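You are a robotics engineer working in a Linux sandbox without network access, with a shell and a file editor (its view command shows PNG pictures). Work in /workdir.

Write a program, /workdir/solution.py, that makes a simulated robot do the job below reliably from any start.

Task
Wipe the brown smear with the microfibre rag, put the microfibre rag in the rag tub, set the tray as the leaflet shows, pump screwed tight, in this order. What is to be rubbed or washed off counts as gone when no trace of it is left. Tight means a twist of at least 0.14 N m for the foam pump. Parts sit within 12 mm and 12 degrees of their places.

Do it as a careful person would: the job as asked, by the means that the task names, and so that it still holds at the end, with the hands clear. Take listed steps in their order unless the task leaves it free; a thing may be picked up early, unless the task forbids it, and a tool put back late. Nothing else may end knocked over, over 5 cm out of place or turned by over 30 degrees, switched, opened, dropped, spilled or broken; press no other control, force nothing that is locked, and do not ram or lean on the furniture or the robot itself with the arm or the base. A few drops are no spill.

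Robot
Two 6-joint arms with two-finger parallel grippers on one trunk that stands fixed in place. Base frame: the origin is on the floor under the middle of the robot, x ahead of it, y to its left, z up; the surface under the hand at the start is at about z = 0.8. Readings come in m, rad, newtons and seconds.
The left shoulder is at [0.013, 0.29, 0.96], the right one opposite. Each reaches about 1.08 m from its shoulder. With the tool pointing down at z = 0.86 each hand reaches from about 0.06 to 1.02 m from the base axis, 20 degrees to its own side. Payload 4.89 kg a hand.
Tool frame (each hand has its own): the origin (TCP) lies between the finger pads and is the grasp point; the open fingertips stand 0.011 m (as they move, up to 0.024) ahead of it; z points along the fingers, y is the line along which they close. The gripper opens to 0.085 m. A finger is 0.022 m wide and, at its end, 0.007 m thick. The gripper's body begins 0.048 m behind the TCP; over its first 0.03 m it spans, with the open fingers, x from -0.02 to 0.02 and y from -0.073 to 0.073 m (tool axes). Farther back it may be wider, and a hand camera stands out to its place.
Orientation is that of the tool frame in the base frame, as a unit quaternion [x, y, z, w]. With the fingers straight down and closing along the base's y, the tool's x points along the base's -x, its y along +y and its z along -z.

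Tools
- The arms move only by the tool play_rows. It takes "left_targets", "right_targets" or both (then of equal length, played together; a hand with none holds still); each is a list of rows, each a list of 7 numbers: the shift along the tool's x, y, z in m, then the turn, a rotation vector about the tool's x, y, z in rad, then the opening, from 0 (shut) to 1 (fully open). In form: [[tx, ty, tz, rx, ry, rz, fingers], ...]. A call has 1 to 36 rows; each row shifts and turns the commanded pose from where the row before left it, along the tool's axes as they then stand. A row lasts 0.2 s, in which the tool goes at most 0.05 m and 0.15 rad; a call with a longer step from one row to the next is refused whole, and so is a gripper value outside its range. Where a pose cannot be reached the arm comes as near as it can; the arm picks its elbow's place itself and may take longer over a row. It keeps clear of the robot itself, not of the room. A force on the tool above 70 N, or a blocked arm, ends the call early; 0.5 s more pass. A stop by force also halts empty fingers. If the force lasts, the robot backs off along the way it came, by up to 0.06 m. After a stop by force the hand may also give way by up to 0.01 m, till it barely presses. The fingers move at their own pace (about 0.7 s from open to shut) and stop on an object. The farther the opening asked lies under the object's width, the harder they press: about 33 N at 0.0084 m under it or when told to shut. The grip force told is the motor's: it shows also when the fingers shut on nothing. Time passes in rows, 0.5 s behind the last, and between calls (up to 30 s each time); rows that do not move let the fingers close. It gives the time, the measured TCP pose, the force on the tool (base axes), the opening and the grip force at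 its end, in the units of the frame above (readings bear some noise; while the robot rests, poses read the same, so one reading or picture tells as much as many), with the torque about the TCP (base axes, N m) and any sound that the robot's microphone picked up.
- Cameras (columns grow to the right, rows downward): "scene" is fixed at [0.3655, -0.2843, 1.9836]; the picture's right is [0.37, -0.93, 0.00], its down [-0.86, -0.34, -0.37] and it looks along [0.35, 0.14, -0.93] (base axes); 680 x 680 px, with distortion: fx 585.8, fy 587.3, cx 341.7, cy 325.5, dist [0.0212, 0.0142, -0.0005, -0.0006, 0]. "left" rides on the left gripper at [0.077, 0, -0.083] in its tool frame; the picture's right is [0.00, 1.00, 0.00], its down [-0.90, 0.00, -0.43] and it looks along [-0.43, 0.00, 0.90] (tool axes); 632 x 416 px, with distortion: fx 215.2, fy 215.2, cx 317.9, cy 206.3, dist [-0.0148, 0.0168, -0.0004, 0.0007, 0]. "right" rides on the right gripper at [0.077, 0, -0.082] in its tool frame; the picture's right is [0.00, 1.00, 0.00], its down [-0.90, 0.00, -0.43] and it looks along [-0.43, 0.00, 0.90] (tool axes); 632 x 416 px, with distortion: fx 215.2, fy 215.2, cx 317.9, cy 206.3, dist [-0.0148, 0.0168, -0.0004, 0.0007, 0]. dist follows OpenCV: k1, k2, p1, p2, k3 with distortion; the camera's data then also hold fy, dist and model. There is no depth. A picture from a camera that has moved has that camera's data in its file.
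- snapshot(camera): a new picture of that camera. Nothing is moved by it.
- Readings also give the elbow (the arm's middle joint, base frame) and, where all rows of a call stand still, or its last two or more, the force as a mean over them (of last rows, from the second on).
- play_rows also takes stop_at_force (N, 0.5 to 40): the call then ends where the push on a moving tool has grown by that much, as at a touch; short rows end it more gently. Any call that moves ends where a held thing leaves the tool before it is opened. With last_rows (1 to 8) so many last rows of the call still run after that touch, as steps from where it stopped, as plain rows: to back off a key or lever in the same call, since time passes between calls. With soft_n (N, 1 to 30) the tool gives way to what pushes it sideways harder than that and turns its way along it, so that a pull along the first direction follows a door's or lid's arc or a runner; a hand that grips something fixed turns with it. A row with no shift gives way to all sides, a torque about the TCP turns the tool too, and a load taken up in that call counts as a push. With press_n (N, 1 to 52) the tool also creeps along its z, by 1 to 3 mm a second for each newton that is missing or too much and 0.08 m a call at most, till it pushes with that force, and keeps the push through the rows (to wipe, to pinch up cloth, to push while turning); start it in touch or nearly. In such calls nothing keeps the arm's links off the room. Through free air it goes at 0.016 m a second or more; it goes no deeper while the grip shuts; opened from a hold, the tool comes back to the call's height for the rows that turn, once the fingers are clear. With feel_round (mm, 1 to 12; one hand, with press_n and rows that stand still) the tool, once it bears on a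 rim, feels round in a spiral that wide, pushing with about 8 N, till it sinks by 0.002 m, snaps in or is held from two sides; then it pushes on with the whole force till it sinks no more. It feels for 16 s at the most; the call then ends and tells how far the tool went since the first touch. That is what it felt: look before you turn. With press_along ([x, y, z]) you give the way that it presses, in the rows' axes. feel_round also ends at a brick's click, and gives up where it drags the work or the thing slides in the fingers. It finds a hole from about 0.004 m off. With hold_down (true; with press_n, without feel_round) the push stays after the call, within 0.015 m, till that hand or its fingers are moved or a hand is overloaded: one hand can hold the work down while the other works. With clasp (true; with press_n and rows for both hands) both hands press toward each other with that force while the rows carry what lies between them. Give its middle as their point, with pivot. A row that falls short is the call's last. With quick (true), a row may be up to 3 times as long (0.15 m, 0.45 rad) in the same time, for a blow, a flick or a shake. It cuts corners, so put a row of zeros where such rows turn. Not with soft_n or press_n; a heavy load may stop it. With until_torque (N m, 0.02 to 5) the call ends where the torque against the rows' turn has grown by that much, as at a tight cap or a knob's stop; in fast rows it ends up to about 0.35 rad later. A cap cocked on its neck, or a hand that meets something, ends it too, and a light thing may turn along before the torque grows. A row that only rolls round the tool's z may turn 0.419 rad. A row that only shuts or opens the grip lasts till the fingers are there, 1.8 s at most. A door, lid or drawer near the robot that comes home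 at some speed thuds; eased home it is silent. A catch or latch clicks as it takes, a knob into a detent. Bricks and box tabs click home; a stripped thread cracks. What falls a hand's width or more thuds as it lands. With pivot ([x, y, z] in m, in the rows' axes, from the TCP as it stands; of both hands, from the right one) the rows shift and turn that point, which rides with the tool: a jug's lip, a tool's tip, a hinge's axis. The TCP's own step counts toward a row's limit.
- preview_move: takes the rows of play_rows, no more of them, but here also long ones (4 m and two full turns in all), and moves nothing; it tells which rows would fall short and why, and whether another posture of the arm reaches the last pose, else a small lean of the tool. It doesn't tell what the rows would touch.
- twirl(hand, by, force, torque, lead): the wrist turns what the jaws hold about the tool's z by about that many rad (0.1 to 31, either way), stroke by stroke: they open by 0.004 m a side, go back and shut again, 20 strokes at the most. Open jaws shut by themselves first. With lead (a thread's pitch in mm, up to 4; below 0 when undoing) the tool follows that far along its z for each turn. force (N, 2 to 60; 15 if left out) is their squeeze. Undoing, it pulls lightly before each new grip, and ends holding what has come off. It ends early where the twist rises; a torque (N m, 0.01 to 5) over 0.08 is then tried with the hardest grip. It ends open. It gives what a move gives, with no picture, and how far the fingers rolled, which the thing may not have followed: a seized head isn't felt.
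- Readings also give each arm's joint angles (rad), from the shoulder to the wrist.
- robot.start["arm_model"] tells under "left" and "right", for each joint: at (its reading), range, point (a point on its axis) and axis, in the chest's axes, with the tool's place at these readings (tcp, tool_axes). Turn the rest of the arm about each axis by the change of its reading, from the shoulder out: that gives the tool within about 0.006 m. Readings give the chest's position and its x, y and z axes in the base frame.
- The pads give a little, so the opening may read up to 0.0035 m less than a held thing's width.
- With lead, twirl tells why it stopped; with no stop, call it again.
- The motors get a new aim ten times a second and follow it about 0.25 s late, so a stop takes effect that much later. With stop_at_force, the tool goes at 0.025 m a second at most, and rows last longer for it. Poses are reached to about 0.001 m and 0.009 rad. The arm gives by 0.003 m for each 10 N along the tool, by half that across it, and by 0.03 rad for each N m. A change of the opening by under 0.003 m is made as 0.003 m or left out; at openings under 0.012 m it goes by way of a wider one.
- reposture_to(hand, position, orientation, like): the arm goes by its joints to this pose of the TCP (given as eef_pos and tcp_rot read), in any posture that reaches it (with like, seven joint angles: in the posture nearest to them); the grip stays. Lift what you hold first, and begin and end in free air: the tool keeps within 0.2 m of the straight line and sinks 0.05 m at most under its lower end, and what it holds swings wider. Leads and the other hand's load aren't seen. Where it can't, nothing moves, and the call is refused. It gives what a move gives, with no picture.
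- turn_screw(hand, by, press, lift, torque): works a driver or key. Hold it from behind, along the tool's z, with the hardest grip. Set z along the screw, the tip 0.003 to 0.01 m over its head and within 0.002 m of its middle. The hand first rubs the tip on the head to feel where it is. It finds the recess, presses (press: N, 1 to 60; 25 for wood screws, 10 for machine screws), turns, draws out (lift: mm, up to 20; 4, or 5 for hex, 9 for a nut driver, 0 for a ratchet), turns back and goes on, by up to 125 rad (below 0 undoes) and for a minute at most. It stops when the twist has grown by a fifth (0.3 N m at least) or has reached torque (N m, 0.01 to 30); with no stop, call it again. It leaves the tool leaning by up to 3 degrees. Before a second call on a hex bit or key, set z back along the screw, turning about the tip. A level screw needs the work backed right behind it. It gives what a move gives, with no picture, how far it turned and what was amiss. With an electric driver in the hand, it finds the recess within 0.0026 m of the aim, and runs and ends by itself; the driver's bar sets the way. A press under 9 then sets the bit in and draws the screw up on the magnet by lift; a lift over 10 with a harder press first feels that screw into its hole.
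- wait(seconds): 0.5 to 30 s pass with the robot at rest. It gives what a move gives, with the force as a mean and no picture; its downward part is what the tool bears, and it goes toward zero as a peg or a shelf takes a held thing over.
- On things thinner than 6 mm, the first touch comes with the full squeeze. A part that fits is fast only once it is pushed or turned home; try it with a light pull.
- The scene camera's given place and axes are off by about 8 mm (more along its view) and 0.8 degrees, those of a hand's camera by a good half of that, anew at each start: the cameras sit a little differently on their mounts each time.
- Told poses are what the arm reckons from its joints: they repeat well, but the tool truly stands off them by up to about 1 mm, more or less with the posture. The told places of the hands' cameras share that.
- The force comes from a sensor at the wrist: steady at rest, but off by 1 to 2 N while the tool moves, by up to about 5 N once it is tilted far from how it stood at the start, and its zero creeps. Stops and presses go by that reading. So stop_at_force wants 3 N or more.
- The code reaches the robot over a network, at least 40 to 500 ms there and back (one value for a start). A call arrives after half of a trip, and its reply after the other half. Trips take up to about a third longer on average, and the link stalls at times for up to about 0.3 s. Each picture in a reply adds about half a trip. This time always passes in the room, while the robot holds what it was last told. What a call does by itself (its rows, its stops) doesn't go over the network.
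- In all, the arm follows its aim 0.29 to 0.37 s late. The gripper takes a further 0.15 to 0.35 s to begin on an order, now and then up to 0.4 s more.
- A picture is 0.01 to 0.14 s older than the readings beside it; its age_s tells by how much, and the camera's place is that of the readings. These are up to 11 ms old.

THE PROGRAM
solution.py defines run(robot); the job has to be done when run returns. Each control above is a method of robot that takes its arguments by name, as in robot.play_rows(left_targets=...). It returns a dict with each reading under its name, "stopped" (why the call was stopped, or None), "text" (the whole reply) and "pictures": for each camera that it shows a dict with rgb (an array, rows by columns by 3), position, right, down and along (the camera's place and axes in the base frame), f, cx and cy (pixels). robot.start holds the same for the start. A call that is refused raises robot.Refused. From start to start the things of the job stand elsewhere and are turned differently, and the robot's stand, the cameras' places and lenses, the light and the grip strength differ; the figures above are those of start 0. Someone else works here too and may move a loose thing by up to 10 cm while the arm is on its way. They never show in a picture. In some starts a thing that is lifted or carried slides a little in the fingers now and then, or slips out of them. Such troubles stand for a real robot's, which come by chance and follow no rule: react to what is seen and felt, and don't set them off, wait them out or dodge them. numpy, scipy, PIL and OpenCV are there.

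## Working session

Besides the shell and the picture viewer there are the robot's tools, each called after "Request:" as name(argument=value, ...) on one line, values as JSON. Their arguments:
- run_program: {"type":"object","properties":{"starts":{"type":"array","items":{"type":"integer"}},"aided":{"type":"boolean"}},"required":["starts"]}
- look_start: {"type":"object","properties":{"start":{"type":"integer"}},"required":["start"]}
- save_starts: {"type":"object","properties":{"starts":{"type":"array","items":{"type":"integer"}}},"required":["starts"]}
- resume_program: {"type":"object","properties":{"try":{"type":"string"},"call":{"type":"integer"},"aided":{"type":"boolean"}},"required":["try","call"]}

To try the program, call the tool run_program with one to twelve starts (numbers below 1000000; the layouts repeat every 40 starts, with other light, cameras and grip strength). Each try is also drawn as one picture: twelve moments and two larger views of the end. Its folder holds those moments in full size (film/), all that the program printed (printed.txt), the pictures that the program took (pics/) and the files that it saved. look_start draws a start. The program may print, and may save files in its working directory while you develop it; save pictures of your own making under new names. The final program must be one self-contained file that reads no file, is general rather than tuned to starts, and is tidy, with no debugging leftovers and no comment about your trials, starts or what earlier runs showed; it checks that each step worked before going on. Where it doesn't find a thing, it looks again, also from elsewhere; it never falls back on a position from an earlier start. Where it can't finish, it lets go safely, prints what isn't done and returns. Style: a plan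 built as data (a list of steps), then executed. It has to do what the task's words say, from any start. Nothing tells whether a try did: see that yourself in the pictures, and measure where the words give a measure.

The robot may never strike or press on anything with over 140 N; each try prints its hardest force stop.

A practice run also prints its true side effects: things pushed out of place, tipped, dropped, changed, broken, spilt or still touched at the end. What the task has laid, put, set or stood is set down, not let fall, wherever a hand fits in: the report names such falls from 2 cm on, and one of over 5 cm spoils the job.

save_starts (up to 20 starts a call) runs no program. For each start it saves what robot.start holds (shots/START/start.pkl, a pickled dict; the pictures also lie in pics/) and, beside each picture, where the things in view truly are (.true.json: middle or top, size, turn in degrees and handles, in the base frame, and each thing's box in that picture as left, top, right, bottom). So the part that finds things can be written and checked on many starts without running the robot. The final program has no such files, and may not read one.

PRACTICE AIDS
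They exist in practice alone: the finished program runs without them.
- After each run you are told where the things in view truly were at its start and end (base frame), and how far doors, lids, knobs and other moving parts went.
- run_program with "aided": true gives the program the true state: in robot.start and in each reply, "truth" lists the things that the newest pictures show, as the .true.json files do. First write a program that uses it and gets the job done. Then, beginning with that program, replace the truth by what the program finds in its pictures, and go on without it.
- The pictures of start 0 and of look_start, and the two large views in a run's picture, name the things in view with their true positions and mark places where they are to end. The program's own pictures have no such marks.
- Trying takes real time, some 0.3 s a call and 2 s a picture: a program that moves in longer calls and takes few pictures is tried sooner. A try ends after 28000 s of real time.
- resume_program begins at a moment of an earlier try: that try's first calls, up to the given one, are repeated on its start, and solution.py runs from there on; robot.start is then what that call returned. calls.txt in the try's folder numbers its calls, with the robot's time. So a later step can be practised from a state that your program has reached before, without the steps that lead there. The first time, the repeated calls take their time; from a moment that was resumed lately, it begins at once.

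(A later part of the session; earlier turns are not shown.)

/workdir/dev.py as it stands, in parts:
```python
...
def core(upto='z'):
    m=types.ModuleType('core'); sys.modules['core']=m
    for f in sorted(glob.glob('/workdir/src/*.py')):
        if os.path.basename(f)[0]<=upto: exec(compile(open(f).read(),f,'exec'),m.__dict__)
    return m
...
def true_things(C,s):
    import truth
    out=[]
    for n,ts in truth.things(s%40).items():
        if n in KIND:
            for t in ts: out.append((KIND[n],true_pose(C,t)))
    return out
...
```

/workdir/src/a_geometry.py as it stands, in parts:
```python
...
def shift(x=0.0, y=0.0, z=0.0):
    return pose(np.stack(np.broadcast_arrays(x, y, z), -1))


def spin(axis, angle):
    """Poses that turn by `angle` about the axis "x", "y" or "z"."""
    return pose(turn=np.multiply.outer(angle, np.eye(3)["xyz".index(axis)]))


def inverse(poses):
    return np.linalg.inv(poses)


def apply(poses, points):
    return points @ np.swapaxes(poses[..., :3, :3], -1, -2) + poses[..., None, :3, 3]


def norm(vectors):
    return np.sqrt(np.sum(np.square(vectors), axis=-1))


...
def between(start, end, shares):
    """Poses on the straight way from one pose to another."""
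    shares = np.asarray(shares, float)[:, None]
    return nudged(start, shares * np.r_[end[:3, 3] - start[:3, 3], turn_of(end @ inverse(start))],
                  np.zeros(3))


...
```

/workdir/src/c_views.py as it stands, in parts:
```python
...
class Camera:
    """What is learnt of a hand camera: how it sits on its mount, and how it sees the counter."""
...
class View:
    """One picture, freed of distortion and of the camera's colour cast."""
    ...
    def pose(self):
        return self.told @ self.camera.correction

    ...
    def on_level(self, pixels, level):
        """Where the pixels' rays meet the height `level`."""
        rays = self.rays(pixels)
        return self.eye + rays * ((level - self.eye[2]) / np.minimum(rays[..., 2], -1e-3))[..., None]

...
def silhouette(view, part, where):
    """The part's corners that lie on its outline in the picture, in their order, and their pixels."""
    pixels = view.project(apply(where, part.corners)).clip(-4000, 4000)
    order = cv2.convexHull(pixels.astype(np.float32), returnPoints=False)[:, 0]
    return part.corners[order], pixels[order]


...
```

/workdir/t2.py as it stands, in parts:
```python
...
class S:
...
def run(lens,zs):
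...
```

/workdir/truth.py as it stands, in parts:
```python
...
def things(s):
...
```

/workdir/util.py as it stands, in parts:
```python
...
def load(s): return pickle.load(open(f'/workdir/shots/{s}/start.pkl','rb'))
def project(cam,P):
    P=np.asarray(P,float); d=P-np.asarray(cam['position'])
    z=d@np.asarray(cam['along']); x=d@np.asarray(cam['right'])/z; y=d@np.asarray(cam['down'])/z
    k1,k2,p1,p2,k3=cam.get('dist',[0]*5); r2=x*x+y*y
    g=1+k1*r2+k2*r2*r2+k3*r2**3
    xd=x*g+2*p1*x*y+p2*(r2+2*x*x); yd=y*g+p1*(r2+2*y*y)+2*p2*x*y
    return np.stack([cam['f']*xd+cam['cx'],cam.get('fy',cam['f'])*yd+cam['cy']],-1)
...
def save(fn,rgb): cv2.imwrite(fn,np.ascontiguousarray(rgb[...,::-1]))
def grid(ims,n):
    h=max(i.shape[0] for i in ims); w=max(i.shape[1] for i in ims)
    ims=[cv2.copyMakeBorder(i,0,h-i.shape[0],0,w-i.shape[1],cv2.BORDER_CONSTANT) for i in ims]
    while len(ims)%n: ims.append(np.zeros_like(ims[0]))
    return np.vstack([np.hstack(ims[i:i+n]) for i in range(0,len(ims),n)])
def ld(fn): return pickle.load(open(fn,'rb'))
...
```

```bash
cd /workdir && python3 - <<'E'
import t2,numpy as np,dev
from util import *
C=t2.C
M=C.shift(.077,0,-.0822)@C.spin('y',-np.radians(25.47))@C.spin('z',np.pi/2)
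def tool(st,h): T=np.eye(4); T[:3,:3]=C.Rotation.from_quat(st[h+'_tcp_rot']).as_matrix(); T[:3,3]=st[h+'_eef_pos']; return T
old=t2.S.__init__
for mode in (1,.5):
    def init(o,s,names):
        old(o,s,names)
        for v,n in zip(o.views,names):
            h='left' if n[0]=='L' else 'right'
            v.told=C.between(v.told,tool(ld(f'runs/013_start{s}/{n}.pkl')['st'],h)@M,[mode])[0]
    t2.S.__init__=init
    t2.run(1e-6,1e-4)
E
```

```text
0 1773 0.191 [  0.6  -3.    6.9   1.8   0.4  -1.5  -0.6  -0.2 -11.4   0.6  -1.9  -1.4  -0.5  -0.    0.    7.4  -0.   -0.    0.   -0.   -0.   -0. ]
2 1643 0.152 [-0.2  6.3 -2.7  2.5 -1.  -6.2  2.9 -1.6 -2.7  6.  -1.5  7.2  0.5 -0.4 -0.   3.1 -0.  -0.  -0.   0.  -0.  -0. ]
3 1493 0.221 [ 9.  -3.5  2.6  0.1  0.3  4.2  3.3  4.9 -4.1 -7.4  0.9 -0.7  0.7 -0.6 -0.  -8.3 -0.  -0.   0.  -0.  -0.  -0. ]
5 1570 0.171 [ 0.2 -2.1  0.1 -3.4 -2.5  1.1  0.8  4.8 -7.6 -7.4  0.7 -3.4  0.2 -0.  -0.   8.8 -0.  -0.  -0.  -0.   0.  -0. ]
12 1644 0.177 [  1.4  -2.2   7.6  -0.3  -8.8 -12.2  -2.5   3.1  -3.4   4.1   0.6  -2.    1.1  -0.2  -0.   -1.8   0.    0.    0.   -0.   -0.    0. ]
17 1630 0.155 [ 5.2  3.9 -7.4 -5.3  5.   4.7  1.1 -2.  -3.9  5.1 -4.5 -5.7  0.7 -0.4 -0.  -7.5 -0.  -0.  -0.  -0.  -0.  -0. ]
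21 1724 0.198 [ 1.8  0.2  3.  -1.  -6.8 -7.4  0.3  1.  -9.2 -0.6 -8.2  1.   0.7  0.4 -0.   2.7 -0.  -0.  -0.  -0.  -0.  -0. ]
22 1776 0.18 [ -0.2   3.3   2.1 -10.9   0.7  -0.5   2.3   0.3 -10.9   7.6  -5.   -7.4   0.3  -1.4  -0.    5.1   0.    0.   -0.   -0.   -0.   -0. ]
27 1556 0.19 [  2.6  -2.1 -10.   -0.7  -4.9  -0.1  -0.6   3.7   2.7  -4.1   0.4   1.7   0.3  -0.4  -0.    5.5  -0.   -0.   -0.    0.    0.   -0. ]
29 1863 0.186 [ 0.1 -2.   8.6  1.9 -5.  -1.7 -0.5  1.1 -9.1  2.7 -9.6 -8.2  0.1  0.4  0.   2.8  0.   0.   0.  -0.  -0.  -0. ]
32 1899 0.176 [ 2.9 -1.6  3.6 -1.8 -2.7 -5.4 -3.8 -0.5 12.3 -1.5  2.3  1.7 -0.3 -0.   0.   5.5 -0.  -0.   0.   0.  -0.   0. ]
39 1842 0.193 [  6.4  -1.5  -3.3   3.6  -0.8   1.6  -1.7   3.9  -9.7  -4.4 -11.8  -1.1   0.2   0.5  -0.   -1.7  -0.   -0.    0.   -0.    0.   -0. ]
shape [-1.35 -0.39 -2.04  0.62 -0.78 -1.36 -0.35 -2.36 -1.23]
0 1789 0.174 [ -0.9  -2.5   7.3   3.7   5.4  -1.8  -1.4  -0.3 -11.9   0.8   0.4  -1.   -0.4  -0.4  -0.    8.7   0.   -0.   -0.   -0.   -0.   -0. ]
2 1646 0.175 [ 0.1  6.1 -2.5  2.2 -2.1 -6.8  2.8 -1.4 -2.4  6.7 -0.4  6.6  0.6 -0.8 -0.   2.8 -0.  -0.  -0.  -0.  -0.  -0. ]
3 1539 0.2 [ 7.6 -4.1 -0.4 -3.   4.4  5.   3.   4.8 -4.1 -7.6  2.  -1.1  0.5 -0.3 -0.  -5.4  0.  -0.  -0.  -0.  -0.  -0. ]
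5 1568 0.151 [-0.2 -2.5  0.2 -4.2 -1.7  2.   1.   4.6 -7.3 -8.  -0.5 -2.6  0.3 -0.1  0.   8.3 -0.  -0.  -0.  -0.   0.  -0. ]
12 1645 0.206 [  0.7  -2.6   7.3  -2.   -6.9 -12.1  -2.3   2.8  -3.5   4.    0.8  -3.    1.4  -0.2   0.   -0.9   0.    0.    0.   -0.    0.    0. ]
17 1616 0.164 [ 4.1  3.9 -7.1 -6.6  6.8  5.1  1.2 -2.1 -3.8  4.9 -3.9 -5.9  1.1 -0.2  0.  -7.6 -0.  -0.  -0.  -0.  -0.  -0. ]
21 1726 0.177 [ 1.9  0.   2.9 -1.2 -6.8 -7.3 -0.5  0.4 -9.2 -2.  -6.4  1.3  0.6  0.4 -0.   1.9 -0.  -0.  -0.  -0.  -0.  -0. ]
22 1795 0.163 [  1.4   4.3   2.7  -7.6  -2.    0.3   1.9   0.4 -10.8   7.7  -3.5  -7.3  -0.1  -0.8  -0.    4.4  -0.    0.   -0.   -0.   -0.   -0. ]
27 1552 0.16 [ 1.7 -1.6 -9.6 -0.2 -5.4  1.5 -1.4  4.4  2.7 -2.2  3.1  2.2 -0.2 -0.8 -0.   4.5 -0.  -0.  -0.   0.  -0.  -0. ]
29 1869 0.129 [ 0.  -1.8  8.7  3.3 -4.8 -1.9 -1.1  0.2 -9.1  0.  -8.7 -8.3 -0.2  0.4  0.   2.4  0.  -0.   0.  -0.  -0.  -0. ]
32 1898 0.123 [ 3.2 -1.5  3.7 -1.3 -3.1 -6.6 -3.1 -0.  12.1  0.2  0.2  0.1 -0.2  0.1  0.   6.6  0.  -0.  -0.   0.  -0.   0. ]
39 1840 0.179 [  6.2  -1.5  -3.4   3.9  -0.6   1.9  -1.3   3.2 -10.   -6.5 -11.7  -0.4   0.3   0.6  -0.   -2.8  -0.   -0.    0.   -0.    0.   -0. ]
shape [-1.36 -0.42 -2.04  0.61 -0.77 -1.34 -0.31 -2.47 -1.26]
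```

```bash
cd /workdir && cat > t3.py <<'E'
import dev,pickle,cv2,numpy as np,truth
from util import *
C=dev.core('c'); cal=pickle.load(open('cal.pkl','rb'))
S=(0,2,3,5,12,17,21,22,27,29,32,39)
data={}
def poly(im,px,val): cv2.fillConvexPoly(im,np.round(px*16).astype(np.int32),val,8,4)
for s in S:
    cams={h:C.Camera(h) for h in 'LR'}; th=dev.true_things(C,s); tt=truth.things(s); sm=np.array(tt['brown smear'][0]['centre'])
    for n in 'L0 R0 L1 L2 L3 L4 R1 R2 R3 R4'.split():
        v=C.View(cams[n[0]],ld(f'runs/013_start{s}/{n}.pkl')['cam']); cams[n[0]].correction=cal[s][n[0]]
        ids=np.zeros(v.shape,np.uint8); names=['none']
        def add(name,px): names.append(name); poly(ids,px,len(names)-1)
        def addp(name,P):
            P=np.array(P); 
            if ((P-v.eye)@v.pose[:3,2]).min()>.02: add(name,v.project(P))
        uv=np.stack(np.meshgrid(np.arange(632),np.arange(416)),-1); P=v.on_level(uv,.8)-sm
        names.append('counter'); ids[(P[...,0]>-.32)&(P[...,0]<.5)&(P[...,1]>-.95)&(P[...,1]<.38)]=1
        names.append('none'); ids[(P[...,0]>.15)&(P[...,1]>-.62)&(P[...,1]<0)]=2
        names.append('none'); ids[np.hypot(P[...,0]/.07,P[...,1]/.1)<1]=3
        names.append('smear'); ids[np.hypot(P[...,0]/.028,P[...,1]/.04)<1]=4
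        names.append('paper'); Q=v.on_level(uv,.85)-sm; ids[(Q[...,0]>.3)&(Q[...,0]<.36)&(Q[...,1]>-.45)&(Q[...,1]<-.15)]=5
        st={0:(.873,-.385,-90),2:(.776,-.361,-106),5:(.773,-.335,-90),12:(.769,-.284,-93),27:(.773,-.435,-90)}
        if s in st: T=th+[('stand',C.shift(st[s][0],st[s][1],.8)@C.spin('z',np.radians(st[s][2]+90)))]
        else:
            T=th; addp('none',cv2.convexHull(v.project(sm+[.195,-.52,0]+np.array([[x,y,z] for x in(-.06,.06) for y in(-.06,.06) for z in (0,.11)])).astype(np.float32))[:,0]*0+0 if 0 else sm+[.195,-.52,.05]+np.array([[-.1,-.1,0],[-.1,.1,0],[.1,.1,0],[.1,-.1,0]]))
        for k,W in sorted(T,key=lambda t:(t[0] not in('tray','tub'),-np.linalg.norm(t[1][:3,3]+[0,0,C.MODELS[t[0]].height]-v.eye))):
            if ((C.apply(W,C.MODELS[k].corners)-v.eye)@v.pose[:3,2]).min()<.02: continue
            for j,p in enumerate(C.MODELS[k].parts):
                if p.role=='line': continue
                add(f'{k}{j}' if k not in('tray','tub','stand','dish') else k,C.silhouette(v,p,W)[1])
            if k=='tray':
                c=np.array(tt['microfibre rag'][0]['corners']); addp('none',c.mean(0)+(c-c.mean(0))*1.2); addp('rag',c.mean(0)+(c-c.mean(0))*.7)
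        ids[238:]=0; ids[v.blind]=0
        sm_=cv2.GaussianBlur(v.colour,(0,0),.8)
        for i,nm in enumerate(names):
            if nm=='none': continue
            mk=cv2.erode((ids==i).astype(np.uint8),np.ones((11,11) if nm=='counter' else (3,3) if nm in('cover2','pump4','pump6') else (1,1) if nm=='pump0' else (5,5),np.uint8))>0
            px=sm_[mk]
            if len(px): data.setdefault(nm,[]).append(np.c_[px,np.full(len(px),s)][np.random.permutation(len(px))[:400]])
data={k:np.vstack(v) for k,v in data.items()}; pickle.dump(data,open('col.pkl','wb'))
ims=[]
for k in sorted(data):
    c=data[k][:,:3]+.02; L=np.log(c); a=L[:,0]-L[:,1]; b=L[:,2]-L[:,1]; l=L.mean(1)
    print(k.ljust(9),len(c),'a',np.percentile(a,[10,50,90]).round(2),'b',np.percentile(b,[10,50,90]).round(2),'l',np.percentile(l,[5,50,95]).round(2))
E
python3 t3.py
```

```text
azure0    4696 a [-0.54 -0.24 -0.  ] b [0.01 0.32 0.5 ] l [-0.96 -0.51  0.11]
azure1    3361 a [-0.03 -0.01  0.01] b [0.07 0.12 0.15] l [-0.34  0.17  0.34]
block0    10961 a [0.21 0.26 0.3 ] b [-0.41 -0.26 -0.14] l [-1.58 -0.68 -0.31]
block1    3356 a [0.22 0.37 0.56] b [-0.71 -0.4  -0.08] l [-2.83 -1.76 -1.09]
block2    3156 a [0.23 0.36 0.57] b [-0.72 -0.42 -0.12] l [-2.75 -1.74 -1.13]
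block3    3961 a [0.22 0.37 0.59] b [-0.74 -0.4  -0.1 ] l [-2.8  -1.76 -1.07]
bottle0   11380 a [-0.4  -0.25 -0.01] b [-0.25 -0.2  -0.1 ] l [-0.95 -0.49  0.09]
bottle1   6650 a [-0.64 -0.42 -0.32] b [-0.6  -0.27 -0.18] l [-2.4  -0.98 -0.44]
counter   48000 a [-0.02 -0.    0.01] b [-0.02  0.    0.07] l [-0.28  0.02  0.28]
cover0    1580 a [-0.01  0.01  0.02] b [-0.    0.04  0.06] l [-0.65 -0.39 -0.14]
cover1    20001 a [-0.03 -0.02 -0.01] b [0.02 0.06 0.08] l [-0.11  0.11  0.28]
cover2    2380 a [-0.16 -0.14 -0.08] b [-0.4  -0.33 -0.16] l [-0.67 -0.47 -0.18]
dish      10014 a [-0.5  -0.38 -0.2 ] b [0.02 0.1  0.15] l [-1.68 -0.86 -0.34]
glass0    28067 a [-0.1  -0.06 -0.02] b [-0.01  0.01  0.04] l [-0.63 -0.41 -0.19]
orange0   5000 a [0.01 0.31 0.43] b [-0.68 -0.36 -0.01] l [-0.95 -0.45  0.01]
orange1   3438 a [-0.01 -0.    0.06] b [0.   0.11 0.13] l [-0.28  0.17  0.35]
paper     38400 a [-0.03 -0.02  0.01] b [0.02 0.1  0.12] l [-0.9   0.07  0.27]
pink0     3326 a [0.01 0.44 0.55] b [-0.    0.19  0.29] l [-0.87 -0.44  0.05]
pink1     1651 a [-0.02 -0.01  0.06] b [0.09 0.13 0.14] l [-0.23  0.26  0.32]
pump0     5674 a [-0.31 -0.02  0.  ] b [-0.02  0.02  0.1 ] l [-0.75 -0.17  0.15]
pump1     1423 a [-0.03 -0.    0.01] b [-0.    0.07  0.14] l [-0.95 -0.3   0.32]
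pump2     9518 a [-0.02 -0.01  0.01] b [-0.01  0.08  0.13] l [-0.81 -0.18  0.35]
pump3     631 a [-0.03 -0.01  0.01] b [-0.01  0.04  0.12] l [-0.76 -0.31  0.3 ]
pump4     2315 a [-0.34 -0.02  0.01] b [-0.05  0.01  0.1 ] l [-0.65 -0.21  0.18]
pump5     3275 a [-0.35 -0.05  0.01] b [-0.04  0.01  0.1 ] l [-0.45 -0.04  0.27]
pump6     2537 a [-0.33 -0.02  0.01] b [-0.06 -0.    0.09] l [-0.62 -0.21  0.27]
rag       36516 a [-0.11 -0.1  -0.09] b [-0.07 -0.05 -0.03] l [-0.72 -0.55 -0.37]
smear     7874 a [0.05 0.07 0.1 ] b [-0.15 -0.1  -0.05] l [-0.97 -0.67 -0.44]
soap0     10267 a [0.03 0.04 0.06] b [-0.24 -0.18 -0.15] l [-0.53  0.1   0.2 ]
stand     18373 a [-0.03 -0.01  0.01] b [-0.01  0.05  0.1 ] l [-0.9  -0.42 -0.21]
tray      87950 a [0.09 0.14 0.18] b [-0.24 -0.13 -0.04] l [-1.53 -1.09 -0.82]
tub       22729 a [-0.63 -0.54 -0.42] b [0.43 0.49 0.52] l [-1.25 -0.85 -0.61]
```

```bash
cd /workdir && python3 - <<'E'
import pickle,numpy as np,cv2
from util import *
data=pickle.load(open('col.pkl','rb'))
def plot(keys,fx,fy,xr,yr,W=760):
    im=np.full((W,W,3),255,np.uint8)
    cols=[(200,0,0),(0,150,0),(0,0,255),(200,150,0),(180,0,180),(0,170,170),(90,90,90),(255,120,120),(120,220,0),(130,70,0),(120,120,255),(0,0,0)]
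    for i,k in enumerate(keys):
        c=np.log(data[k][np.random.permutation(len(data[k]))[:1200],:3]+.02); x=fx(c); y=fy(c)
        u=((x-xr[0])/(xr[1]-xr[0])*W).astype(int); v=((yr[1]-y)/(yr[1]-yr[0])*W).astype(int); ok=(u>=0)&(u<W-1)&(v>=0)&(v<W-1)
        for du in (0,1):
            for dv in (0,1): im[v[ok]+dv,u[ok]+du]=cols[i%12]
        cv2.putText(im,k,(5,18+18*i),0,.55,cols[i%12],2)
    for t in np.arange(-3,1,.1 if xr[1]-xr[0]<1 else .2): cv2.putText(im,f'{t:.1f}',(int((t-xr[0])/(xr[1]-xr[0])*W)-10,W-5),0,.4,(0,0,0))
    for t in np.arange(-3,1,.1 if yr[1]-yr[0]<1 else .2): cv2.putText(im,f'{t:.1f}',(W-35,int((yr[1]-t)/(yr[1]-yr[0])*W)),0,.4,(0,0,0))
    return im
a=lambda c:c[:,0]-c[:,1]; b=lambda c:c[:,2]-c[:,1]; l=lambda c:c.mean(1)
k1='counter glass0 rag smear tray stand cover1 soap0 pump2 paper'.split()
k2='azure0 block0 bottle0 bottle1 dish orange0 pink0 tub cover2 pump5 tray block1'.split()
save('v/a.png',grid([plot(k1,a,b,(-.2,.25),(-.3,.2)),plot(k1,b,l,(-.3,.2),(-1.6,.5)),plot(k2,a,b,(-.8,.7),(-.8,.6)),plot(k2,a,l,(-.8,.7),(-2.5,.5))],2))
E
```

```text
(no output)
```

View /workdir/v/a.png

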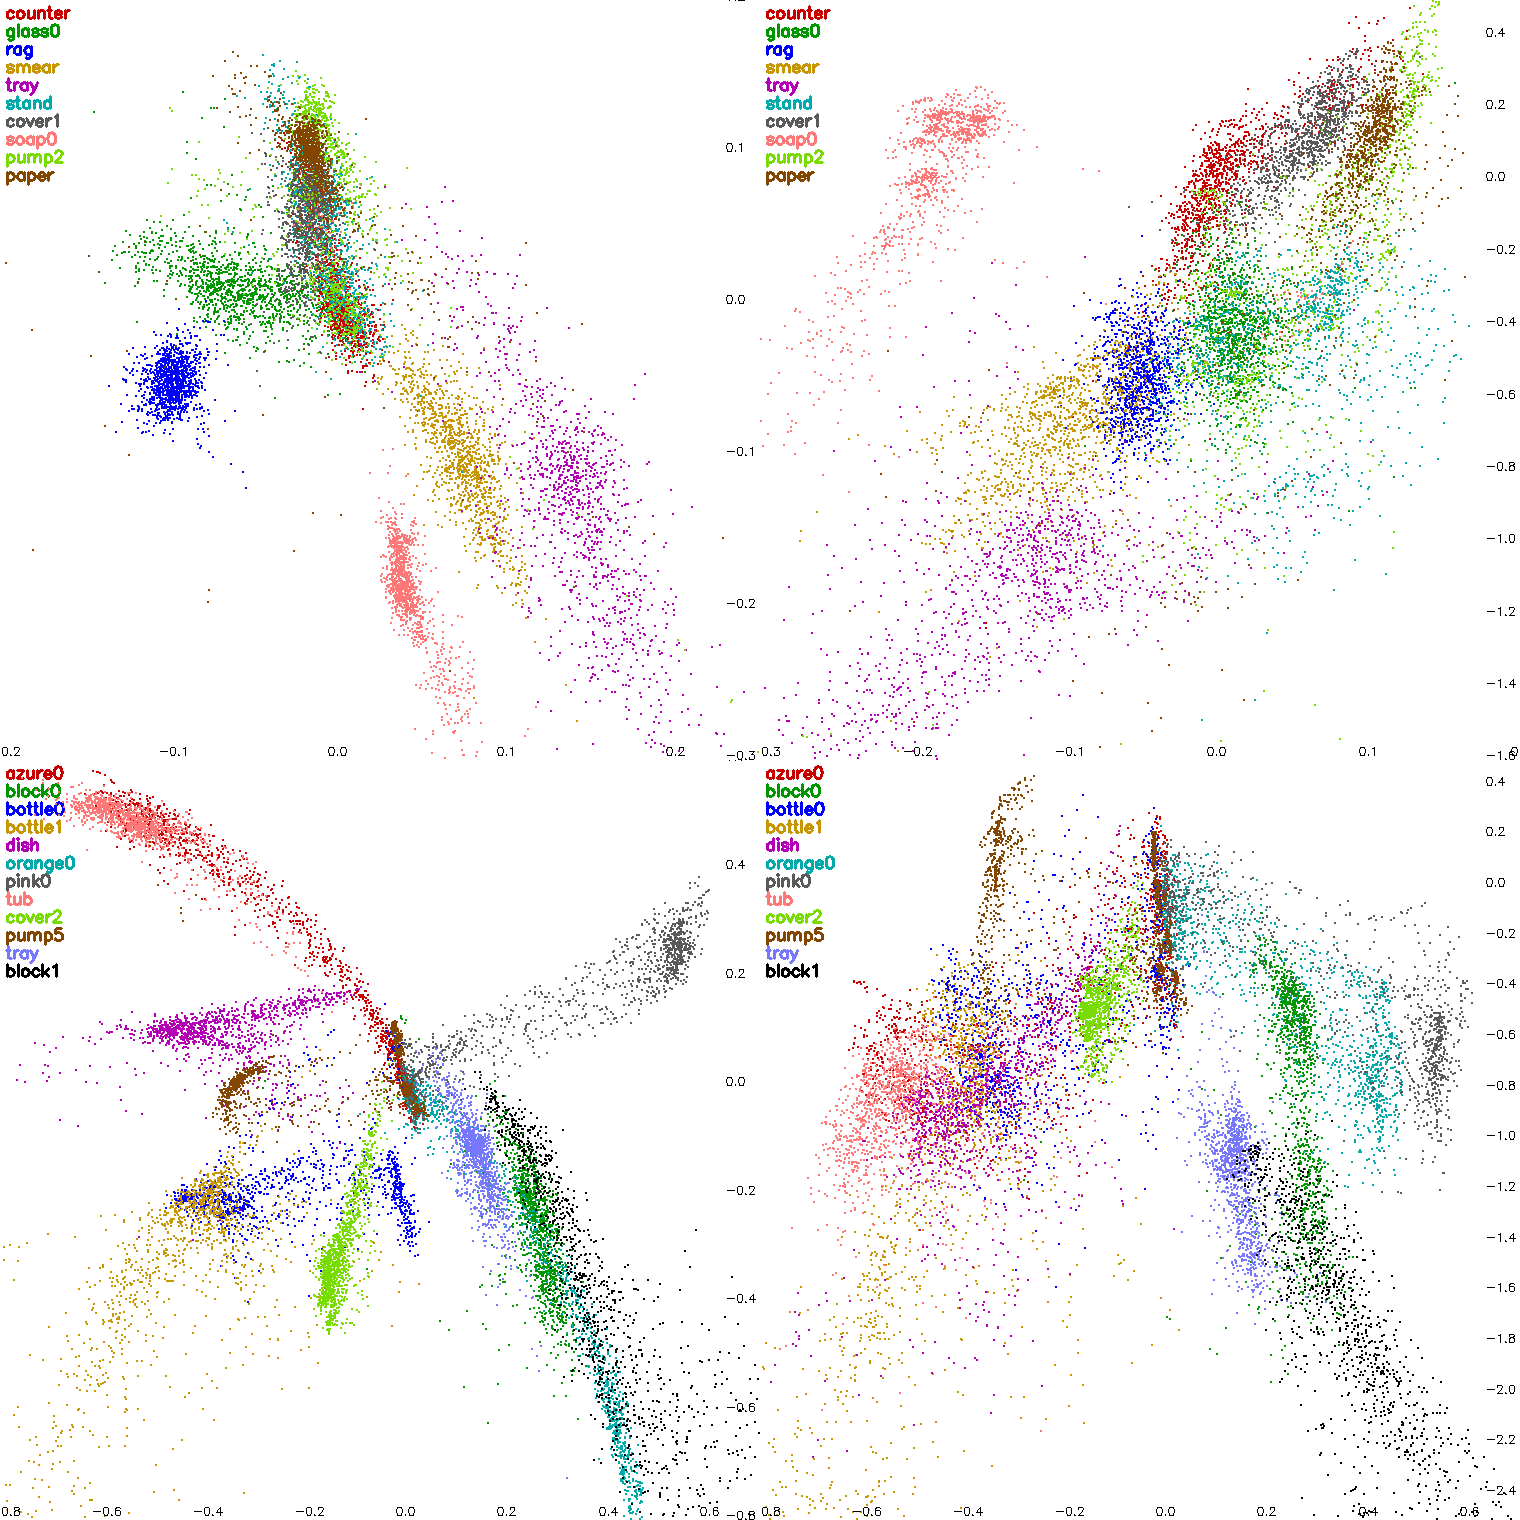

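```bash
cd /workdir && cat > src/c_views.py <<'E'


# ------------------------------------------------------------------ pictures

# Colours are (log red/green, log blue/green, log brightness), taken against the counter's.
# Each paint: its colour in the light, its colour in the shade, its scatter, how common it is.
PAINTS = {
    "counter": ((0, 0, .06), (.02, -.035, -.35), .012, 6),
    "smear": ((.035, -.05, -.3), (.10, -.17, -.9), .018, 1),
    "glass": ((-.045, .02, -.22), (-.11, .02, -.55), .022, 1),
    "murk": ((-.1, .07, -.65), (.0, .03, -1.1), .035, .5),
    "rag": ((-.1, -.05, -.35), (-.1, -.065, -1.0), .018, 1),
    "purple": ((.03, .27, -.4), (.08, .25, -1.2), .04, .5),
    "brown": ((.11, -.06, -.8), (.19, -.27, -1.55), .04, 3),
    "white": ((-.015, .125, .38), (0, .07, -.35), .02, 1),
    "card": ((-.02, .085, .32), (-.01, .03, -.08), .015, .7),
    "steel": ((-.01, .065, -.28), (0, .04, -1.0), .03, 1),
    "black": ((0, .04, -1.4), (0, 0, -2.9), .07, 2),
    "yellow": ((.035, -.17, .2), (.07, -.27, -.6), .028, 1),
    "label": ((-.03, -.13, .1), (.0, -.3, -.7), .028, .5),
    "green": ((-.33, -.16, -.3), (-.55, -.4, -1.6), .07, 1),
    "leaf": ((-.08, -.16, -.15), (-.16, -.4, -.75), .035, 1),
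    "mint": ((-.26, .03, .4), (-.37, -.05, -.55), .045, 1),
    "tube": ((-.06, .05, .25), (-.08, .0, -.15), .018, .3),
    "teal": ((-.2, .14, -.45), (-.56, .08, -1.5), .06, 1),
    "blue": ((-.22, .32, -.2), (-.62, .51, -1.1), .06, 1),
    "pink": ((.25, .12, -.1), (.57, .27, -.85), .06, 1),
    "orange": ((.3, -.36, -.15), (.44, -.72, -.9), .05, 1),
    "wood": ((.225, -.17, -.35), (.30, -.4, -1.2), .04, 1),
    "hole": ((.28, -.25, -1.35), (.5, -.65, -2.6), .09, 1),
}
SHOWS_COUNTER = ("counter", "smear", "glass")
GROUND = ("counter", "smear", "brown")


def blurred(image, sigma):
    return cv2.GaussianBlur(image, (0, 0), sigma)


def sampled(image, pixels):
    """The image's values at a grid of pixel positions; zero outside it."""
    return cv2.remap(image, pixels.astype(np.float32), None, cv2.INTER_LINEAR)


class Camera:
    """What is learnt of a hand camera: how it sits on the tool, and how it sees the counter."""

    def __init__(self, picture, tool):
        told = pose(picture["position"], Rotation.from_matrix(
            np.array([picture["right"], picture["down"], picture["along"]], float).T).as_rotvec())
        self.told_mount = self.mount = inverse(tool) @ told
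        self.focal = np.array([picture["f"], picture.get("fy", picture["f"])])
        self.centre = np.array([picture["cx"], picture["cy"]])
        self.shape = picture["rgb"].shape[:2]
        lens = np.array([[self.focal[0], 0, self.centre[0]], [0, self.focal[1], self.centre[1]], [0, 0, 1]])
        self.maps = u, v = cv2.initUndistortRectifyMap(
            lens, np.array(picture.get("dist", [0.0] * 5), float), None, lens, self.shape[::-1], cv2.CV_32FC1)
        self.blind = (u < 1) | (v < 1) | (u > self.shape[1] - 2) | (v > self.shape[0] - 2)
        self.pixels = np.stack(np.meshgrid(np.arange(self.shape[1]), np.arange(self.shape[0])), -1)
        self.counter_colour = None


class View:
    """One picture, freed of distortion and colour cast, with the chance of each paint at each pixel."""

    def __init__(self, camera, picture, tool):
        self.camera, self.tool = camera, tool
        rgb = cv2.remap(picture["rgb"].astype(np.float32), *camera.maps, cv2.INTER_CUBIC,
                        borderMode=cv2.BORDER_REPLICATE).clip(0, 255)
        x, y, _ = np.moveaxis(self.on_level(camera.pixels, COUNTER), -1, 0)
        worktop = (x > 0.3) & (x < 1.15) & (y > -0.8) & (y < 0.5)
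        if camera.counter_colour is None:
            colours = rgb[worktop & (x > 0.45) & (rgb.sum(-1) > 0.5 * np.percentile(rgb.sum(-1), 90))]
            camera.counter_colour = np.median(colours, axis=0)
        self.colour = rgb / camera.counter_colour
        red, green, blue = np.moveaxis(np.log(blurred(self.colour, 0.8) + 0.02), -1, 0)
        self.tone = np.stack([red - green, blue - green, (red + green + blue) / 3], -1)
        self.ground = self.counter_tone(worktop)
        self.chances = self.classify(worktop)
        self.unseen = camera.blind.copy()

    def counter_tone(self, worktop):
        """The colour that the bare counter would have at each pixel, with its light and glare."""
        tone, worktop = self.tone[::4, ::4], worktop[::4, ::4]
        a, b, light = np.moveaxis(tone, -1, 0)
        bare = (worktop & (np.abs(a + 0.15 * b) < 0.025) & (light > -0.5)
                & (np.abs(b - 0.1 * light - 0.2 * np.maximum(light - 0.1, 0)) < 0.035))
        for slack in (0.12, 0.07, 0.07):
            weight = bare.astype(np.float32)[..., None]
            near, far = ((blurred(tone * weight, sigma), blurred(weight, sigma)[..., None]) for sigma in (4, 16))
            ground = (near[0] + 0.1 * far[0]) / (near[1] + 0.1 * far[1] + 1e-5)
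            bare &= light > ground[..., 2] - slack
        return cv2.resize(ground, self.camera.shape[::-1], interpolation=cv2.INTER_LINEAR)

    def classify(self, worktop):
        plain = worktop & (np.abs(self.tone - self.ground).max(-1) < 0.08)
        rough = self.tone[..., 1] - blurred(self.tone[..., 1], 3.0)
        grain = 1.6 * np.median(np.abs(rough[plain])) if plain.any() else 0.01
        noise = (grain * np.exp(-self.tone[..., 2])) ** 2
        planes = {True: cv2.split(self.tone - self.ground), False: cv2.split(self.tone)}
        likely = {}
        for name, (lit, shaded, scatter, share) in PAINTS.items():
            scale = np.array([1.25, 1.0, scatter / 0.11])
            way = (np.array(shaded) - lit) * scale
            off = [(plane - start) * float(s) for plane, start, s in zip(planes[name in SHOWS_COUNTER], lit, scale)]
            along = sum(o * float(w) for o, w in zip(off, way / (way @ way))).clip(0, 1)
            variance = noise + scatter ** 2
            miss = 1 + sum((o - along * float(w)) ** 2 for o, w in zip(off, way)) / (8 * variance)
            miss *= miss
            likely[name] = share / (variance * miss * miss * miss)
        total = sum(likely.values()) + 1.5
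        return {name: (value / total * 255).astype(np.uint8) for name, value in likely.items()}

    def chance(self, paints):
        return sum(self.chances[name].astype(np.float32) for name in paints) / 255

    @property
    def pose(self):
        return self.tool @ self.camera.mount

    @property
    def eye(self):
        return self.pose[:3, 3]

    def project(self, points):
        local = (points - self.eye) @ self.pose[:3, :3]
        return local[..., :2] / np.maximum(local[..., 2:], 1e-3) * self.camera.focal + self.camera.centre

    def on_level(self, pixels, level):
        """Where the pixels' rays meet the height `level`."""
        axes = self.pose[:3, :3].T
        rays = (pixels - self.camera.centre) / self.camera.focal @ axes[:2] + axes[2]
        return self.eye + rays * ((level - self.eye[2]) / np.minimum(rays[..., 2], -1e-3))[..., None]
E
cat >> dev.py <<'E'
def toolpose(C,st,h): return C.pose(st[h+'_eef_pos'],C.Rotation.from_quat(st[h+'_tcp_rot']).as_rotvec())
def views(C,d,names,cams=None):
    from util import ld
    cams={} if cams is None else cams; out=[]
    for n in names:
        e=ld(f'{d}/{n}.pkl'); st=e['st']
        h=min(('left','right'),key=lambda h:np.linalg.norm(np.array(st[h+'_eef_pos'])-e['cam']['position']))
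        T=toolpose(C,st,h)
        if h not in cams: cams[h]=C.Camera(e['cam'],T)
        v=C.View(cams[h],e['cam'],T); v.hand=h; v.truth=e.get('truth'); v.width=st[h+'_width']; v.name=n; out.append(v)
    return out,cams
SHOW=dict(counter=(215,205,170),smear=(150,100,0),glass=(0,255,255),murk=(0,150,200),rag=(110,140,90),purple=(150,0,200),brown=(70,45,30),white=(255,255,255),card=(230,200,255),steel=(130,130,140),black=(20,20,20),yellow=(255,230,0),label=(200,220,80),green=(0,130,0),leaf=(120,255,0),mint=(100,255,180),tube=(190,255,190),teal=(0,90,90),blue=(0,60,255),pink=(255,60,160),orange=(255,130,0),wood=(170,80,40),hole=(90,0,0))
def classmap(v): return np.clip(sum(v.chances[k][...,None]/255.*np.array(c) for k,c in SHOW.items()),0,255).astype(np.uint8)
E
python3 - <<'E'
import dev,time; from util import *
C=dev.core('c'); ims=[]
for s,ns in ((0,'R1 L2'),(2,'R1 L2'),(5,'R2 L1'),(12,'R1 L1'),(29,'R3 L1')):
    t=time.time(); vs,_=dev.views(C,f'runs/013_start{s}',['L0','R0']+ns.split()); print((time.time()-t)/4,[c.counter_colour for c in _.values()])
    ims+=[dev.classmap(v)[:300] for v in vs[2:]]
vs,_=dev.views(C,'runs/013_start0',['L0','R0'])
vs,_=dev.views(C,'runs/012_start0',['glass2','miniature2'],_); ims+=[dev.classmap(v)[116:] for v in vs]
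save('v/a.png',grid(ims,2))
E
```

```text
0.12712103128433228 [array([139.4938, 131.    , 104.9301], dtype=float32), array([132.3808, 115.    ,  87.7006], dtype=float32)]
0.13204562664031982 [array([151.1611, 141.1746, 116.6513], dtype=float32), array([133.3628, 120.723 ,  96.2115], dtype=float32)]
0.1087602972984314 [array([168.5647, 102.9818,  60.4433], dtype=float32), array([132.207 , 117.1656,  86.8616], dtype=float32)]
0.1110152006149292 [array([142.9526, 134.7749, 107.3017], dtype=float32), array([183.4793, 166.8395, 132.6792], dtype=float32)]
0.10813874006271362 [array([115.2326, 109.0205,  88.841 ], dtype=float32), array([145.1349, 137.    , 110.727 ], dtype=float32)]
```

View /workdir/v/a.png

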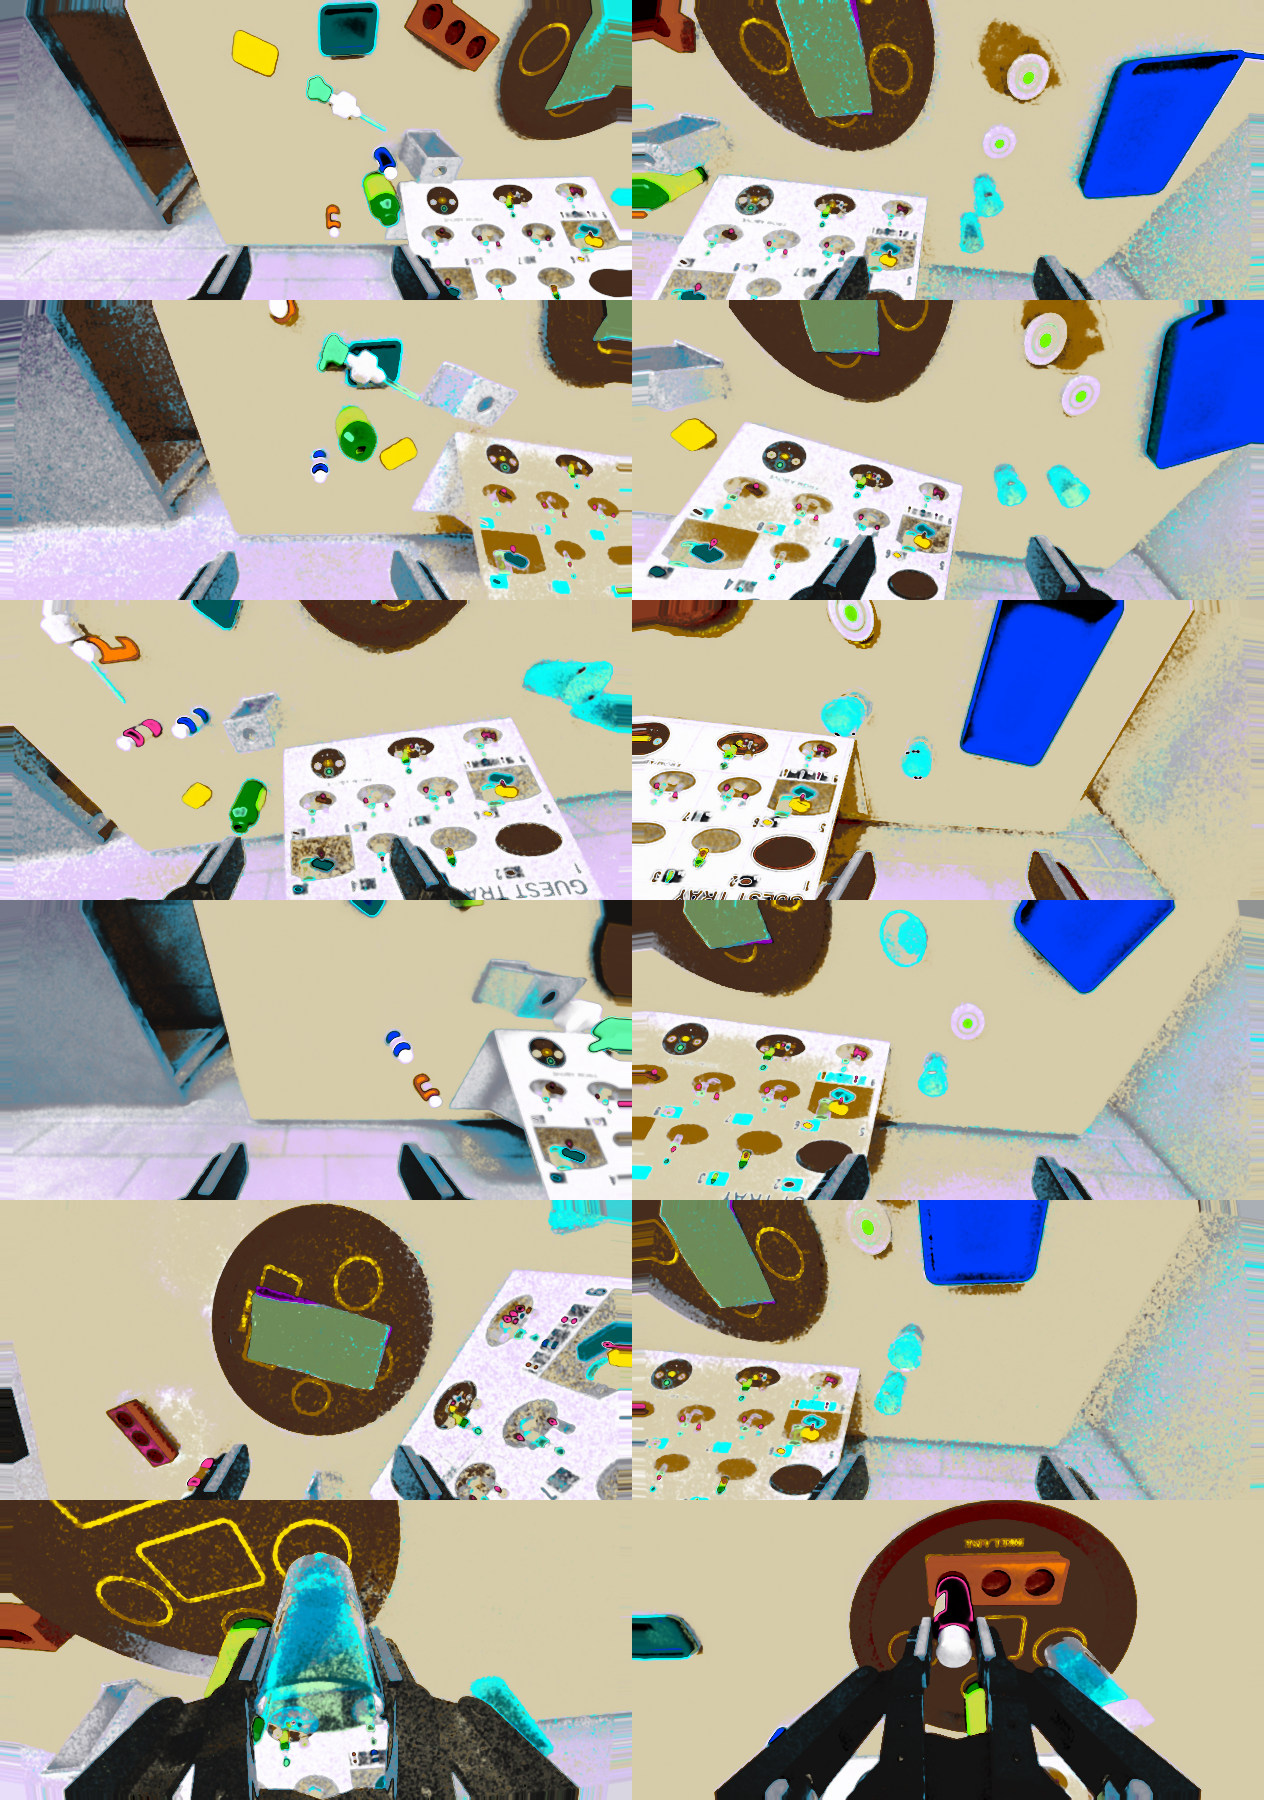

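```bash
cd /workdir && python3 - <<'E'
import dev,time; from util import *
C=dev.core('c')
def pr(v,u,w): print(v.name,(u,w),v.tone[w-1:w+2,u-1:u+2].mean((0,1)).round(2),(v.colour[w,u]*v.camera.counter_colour).round(),'ground',v.ground[w,u].round(2))
vs,_=dev.views(C,'runs/013_start0',['L0','R0','R1','L2'])
pr(vs[2],384,157); pr(vs[2],333,215); pr(vs[3],560,66)
vs,_=dev.views(C,'runs/012_start0',['miniature0','miniature1','miniature2','dish1','block1','cover1','soap1'],_)
pr(vs[2],325,212); pr(vs[2],325,230); pr(vs[2],310,222); pr(vs[2],322,262)
vs,_=dev.views(C,'runs/013_start5',['L0','R0','L1']); pr(vs[2],450,20)
vs,_=dev.views(C,'runs/013_start12',['L0','R0','L1']); pr(vs[2],130,180); pr(vs[2],100,230);pr(vs[2],300,80)
vs,_=dev.views(C,'runs/013_start29',['L0','R0','R3']); pr(vs[2],140,220);pr(vs[2],180,230);pr(vs[2],190,100)
E
```

```text
R1 (384, 157) [-0.59  0.57 -0.34] [ 51.  82. 112.] ground [-0.    0.01  0.06]
R1 (333, 215) [0.01 0.03 0.12] [146. 127. 101.] ground [ 0.01 -0.01 -0.03]
L2 (560, 66) [-0.45  0.42 -1.49] [17. 28. 35.] ground [-0.    0.01 -0.  ]
miniature2 (325, 212) [ 0.62  0.41 -0.13] [151.  69.  81.] ground [-0.    0.03  0.16]
miniature2 (325, 230) [ 0.58  0.38 -0.07] [157.  74.  84.] ground [-0.    0.03  0.16]
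miniature2 (310, 222) [-0.    0.05  0.22] [160. 140. 112.] ground [-0.    0.04  0.16]
miniature2 (322, 262) [-0.01  0.13 -0.01] [122. 107.  93.] ground [0.   0.02 0.1 ]
L1 (450, 20) [-0.37  0.45 -1.04] [37. 34. 32.] ground [ 0.   -0.01 -0.05]
L1 (130, 180) [-0.02  0.11  0.35] [193. 185. 165.] ground [-0.02  0.11  0.35]
L1 (100, 230) [-0.02  0.13  0.37] [193. 184. 167.] ground [-0.02  0.12  0.37]
L1 (300, 80) [ 0.01 -0.02 -0.08] [131. 122.  95.] ground [ 0.01 -0.02 -0.01]
R3 (140, 220) [ 0.25 -0.35 -0.92] [64. 45. 20.] ground [-0.01  0.05  0.23]
R3 (180, 230) [-0.03  0.11  0.38] [196. 194. 171.] ground [-0.03  0.1   0.35]
R3 (190, 100) [-0.01  0.07  0.29] [183. 175. 152.] ground [-0.02  0.07  0.33]
```

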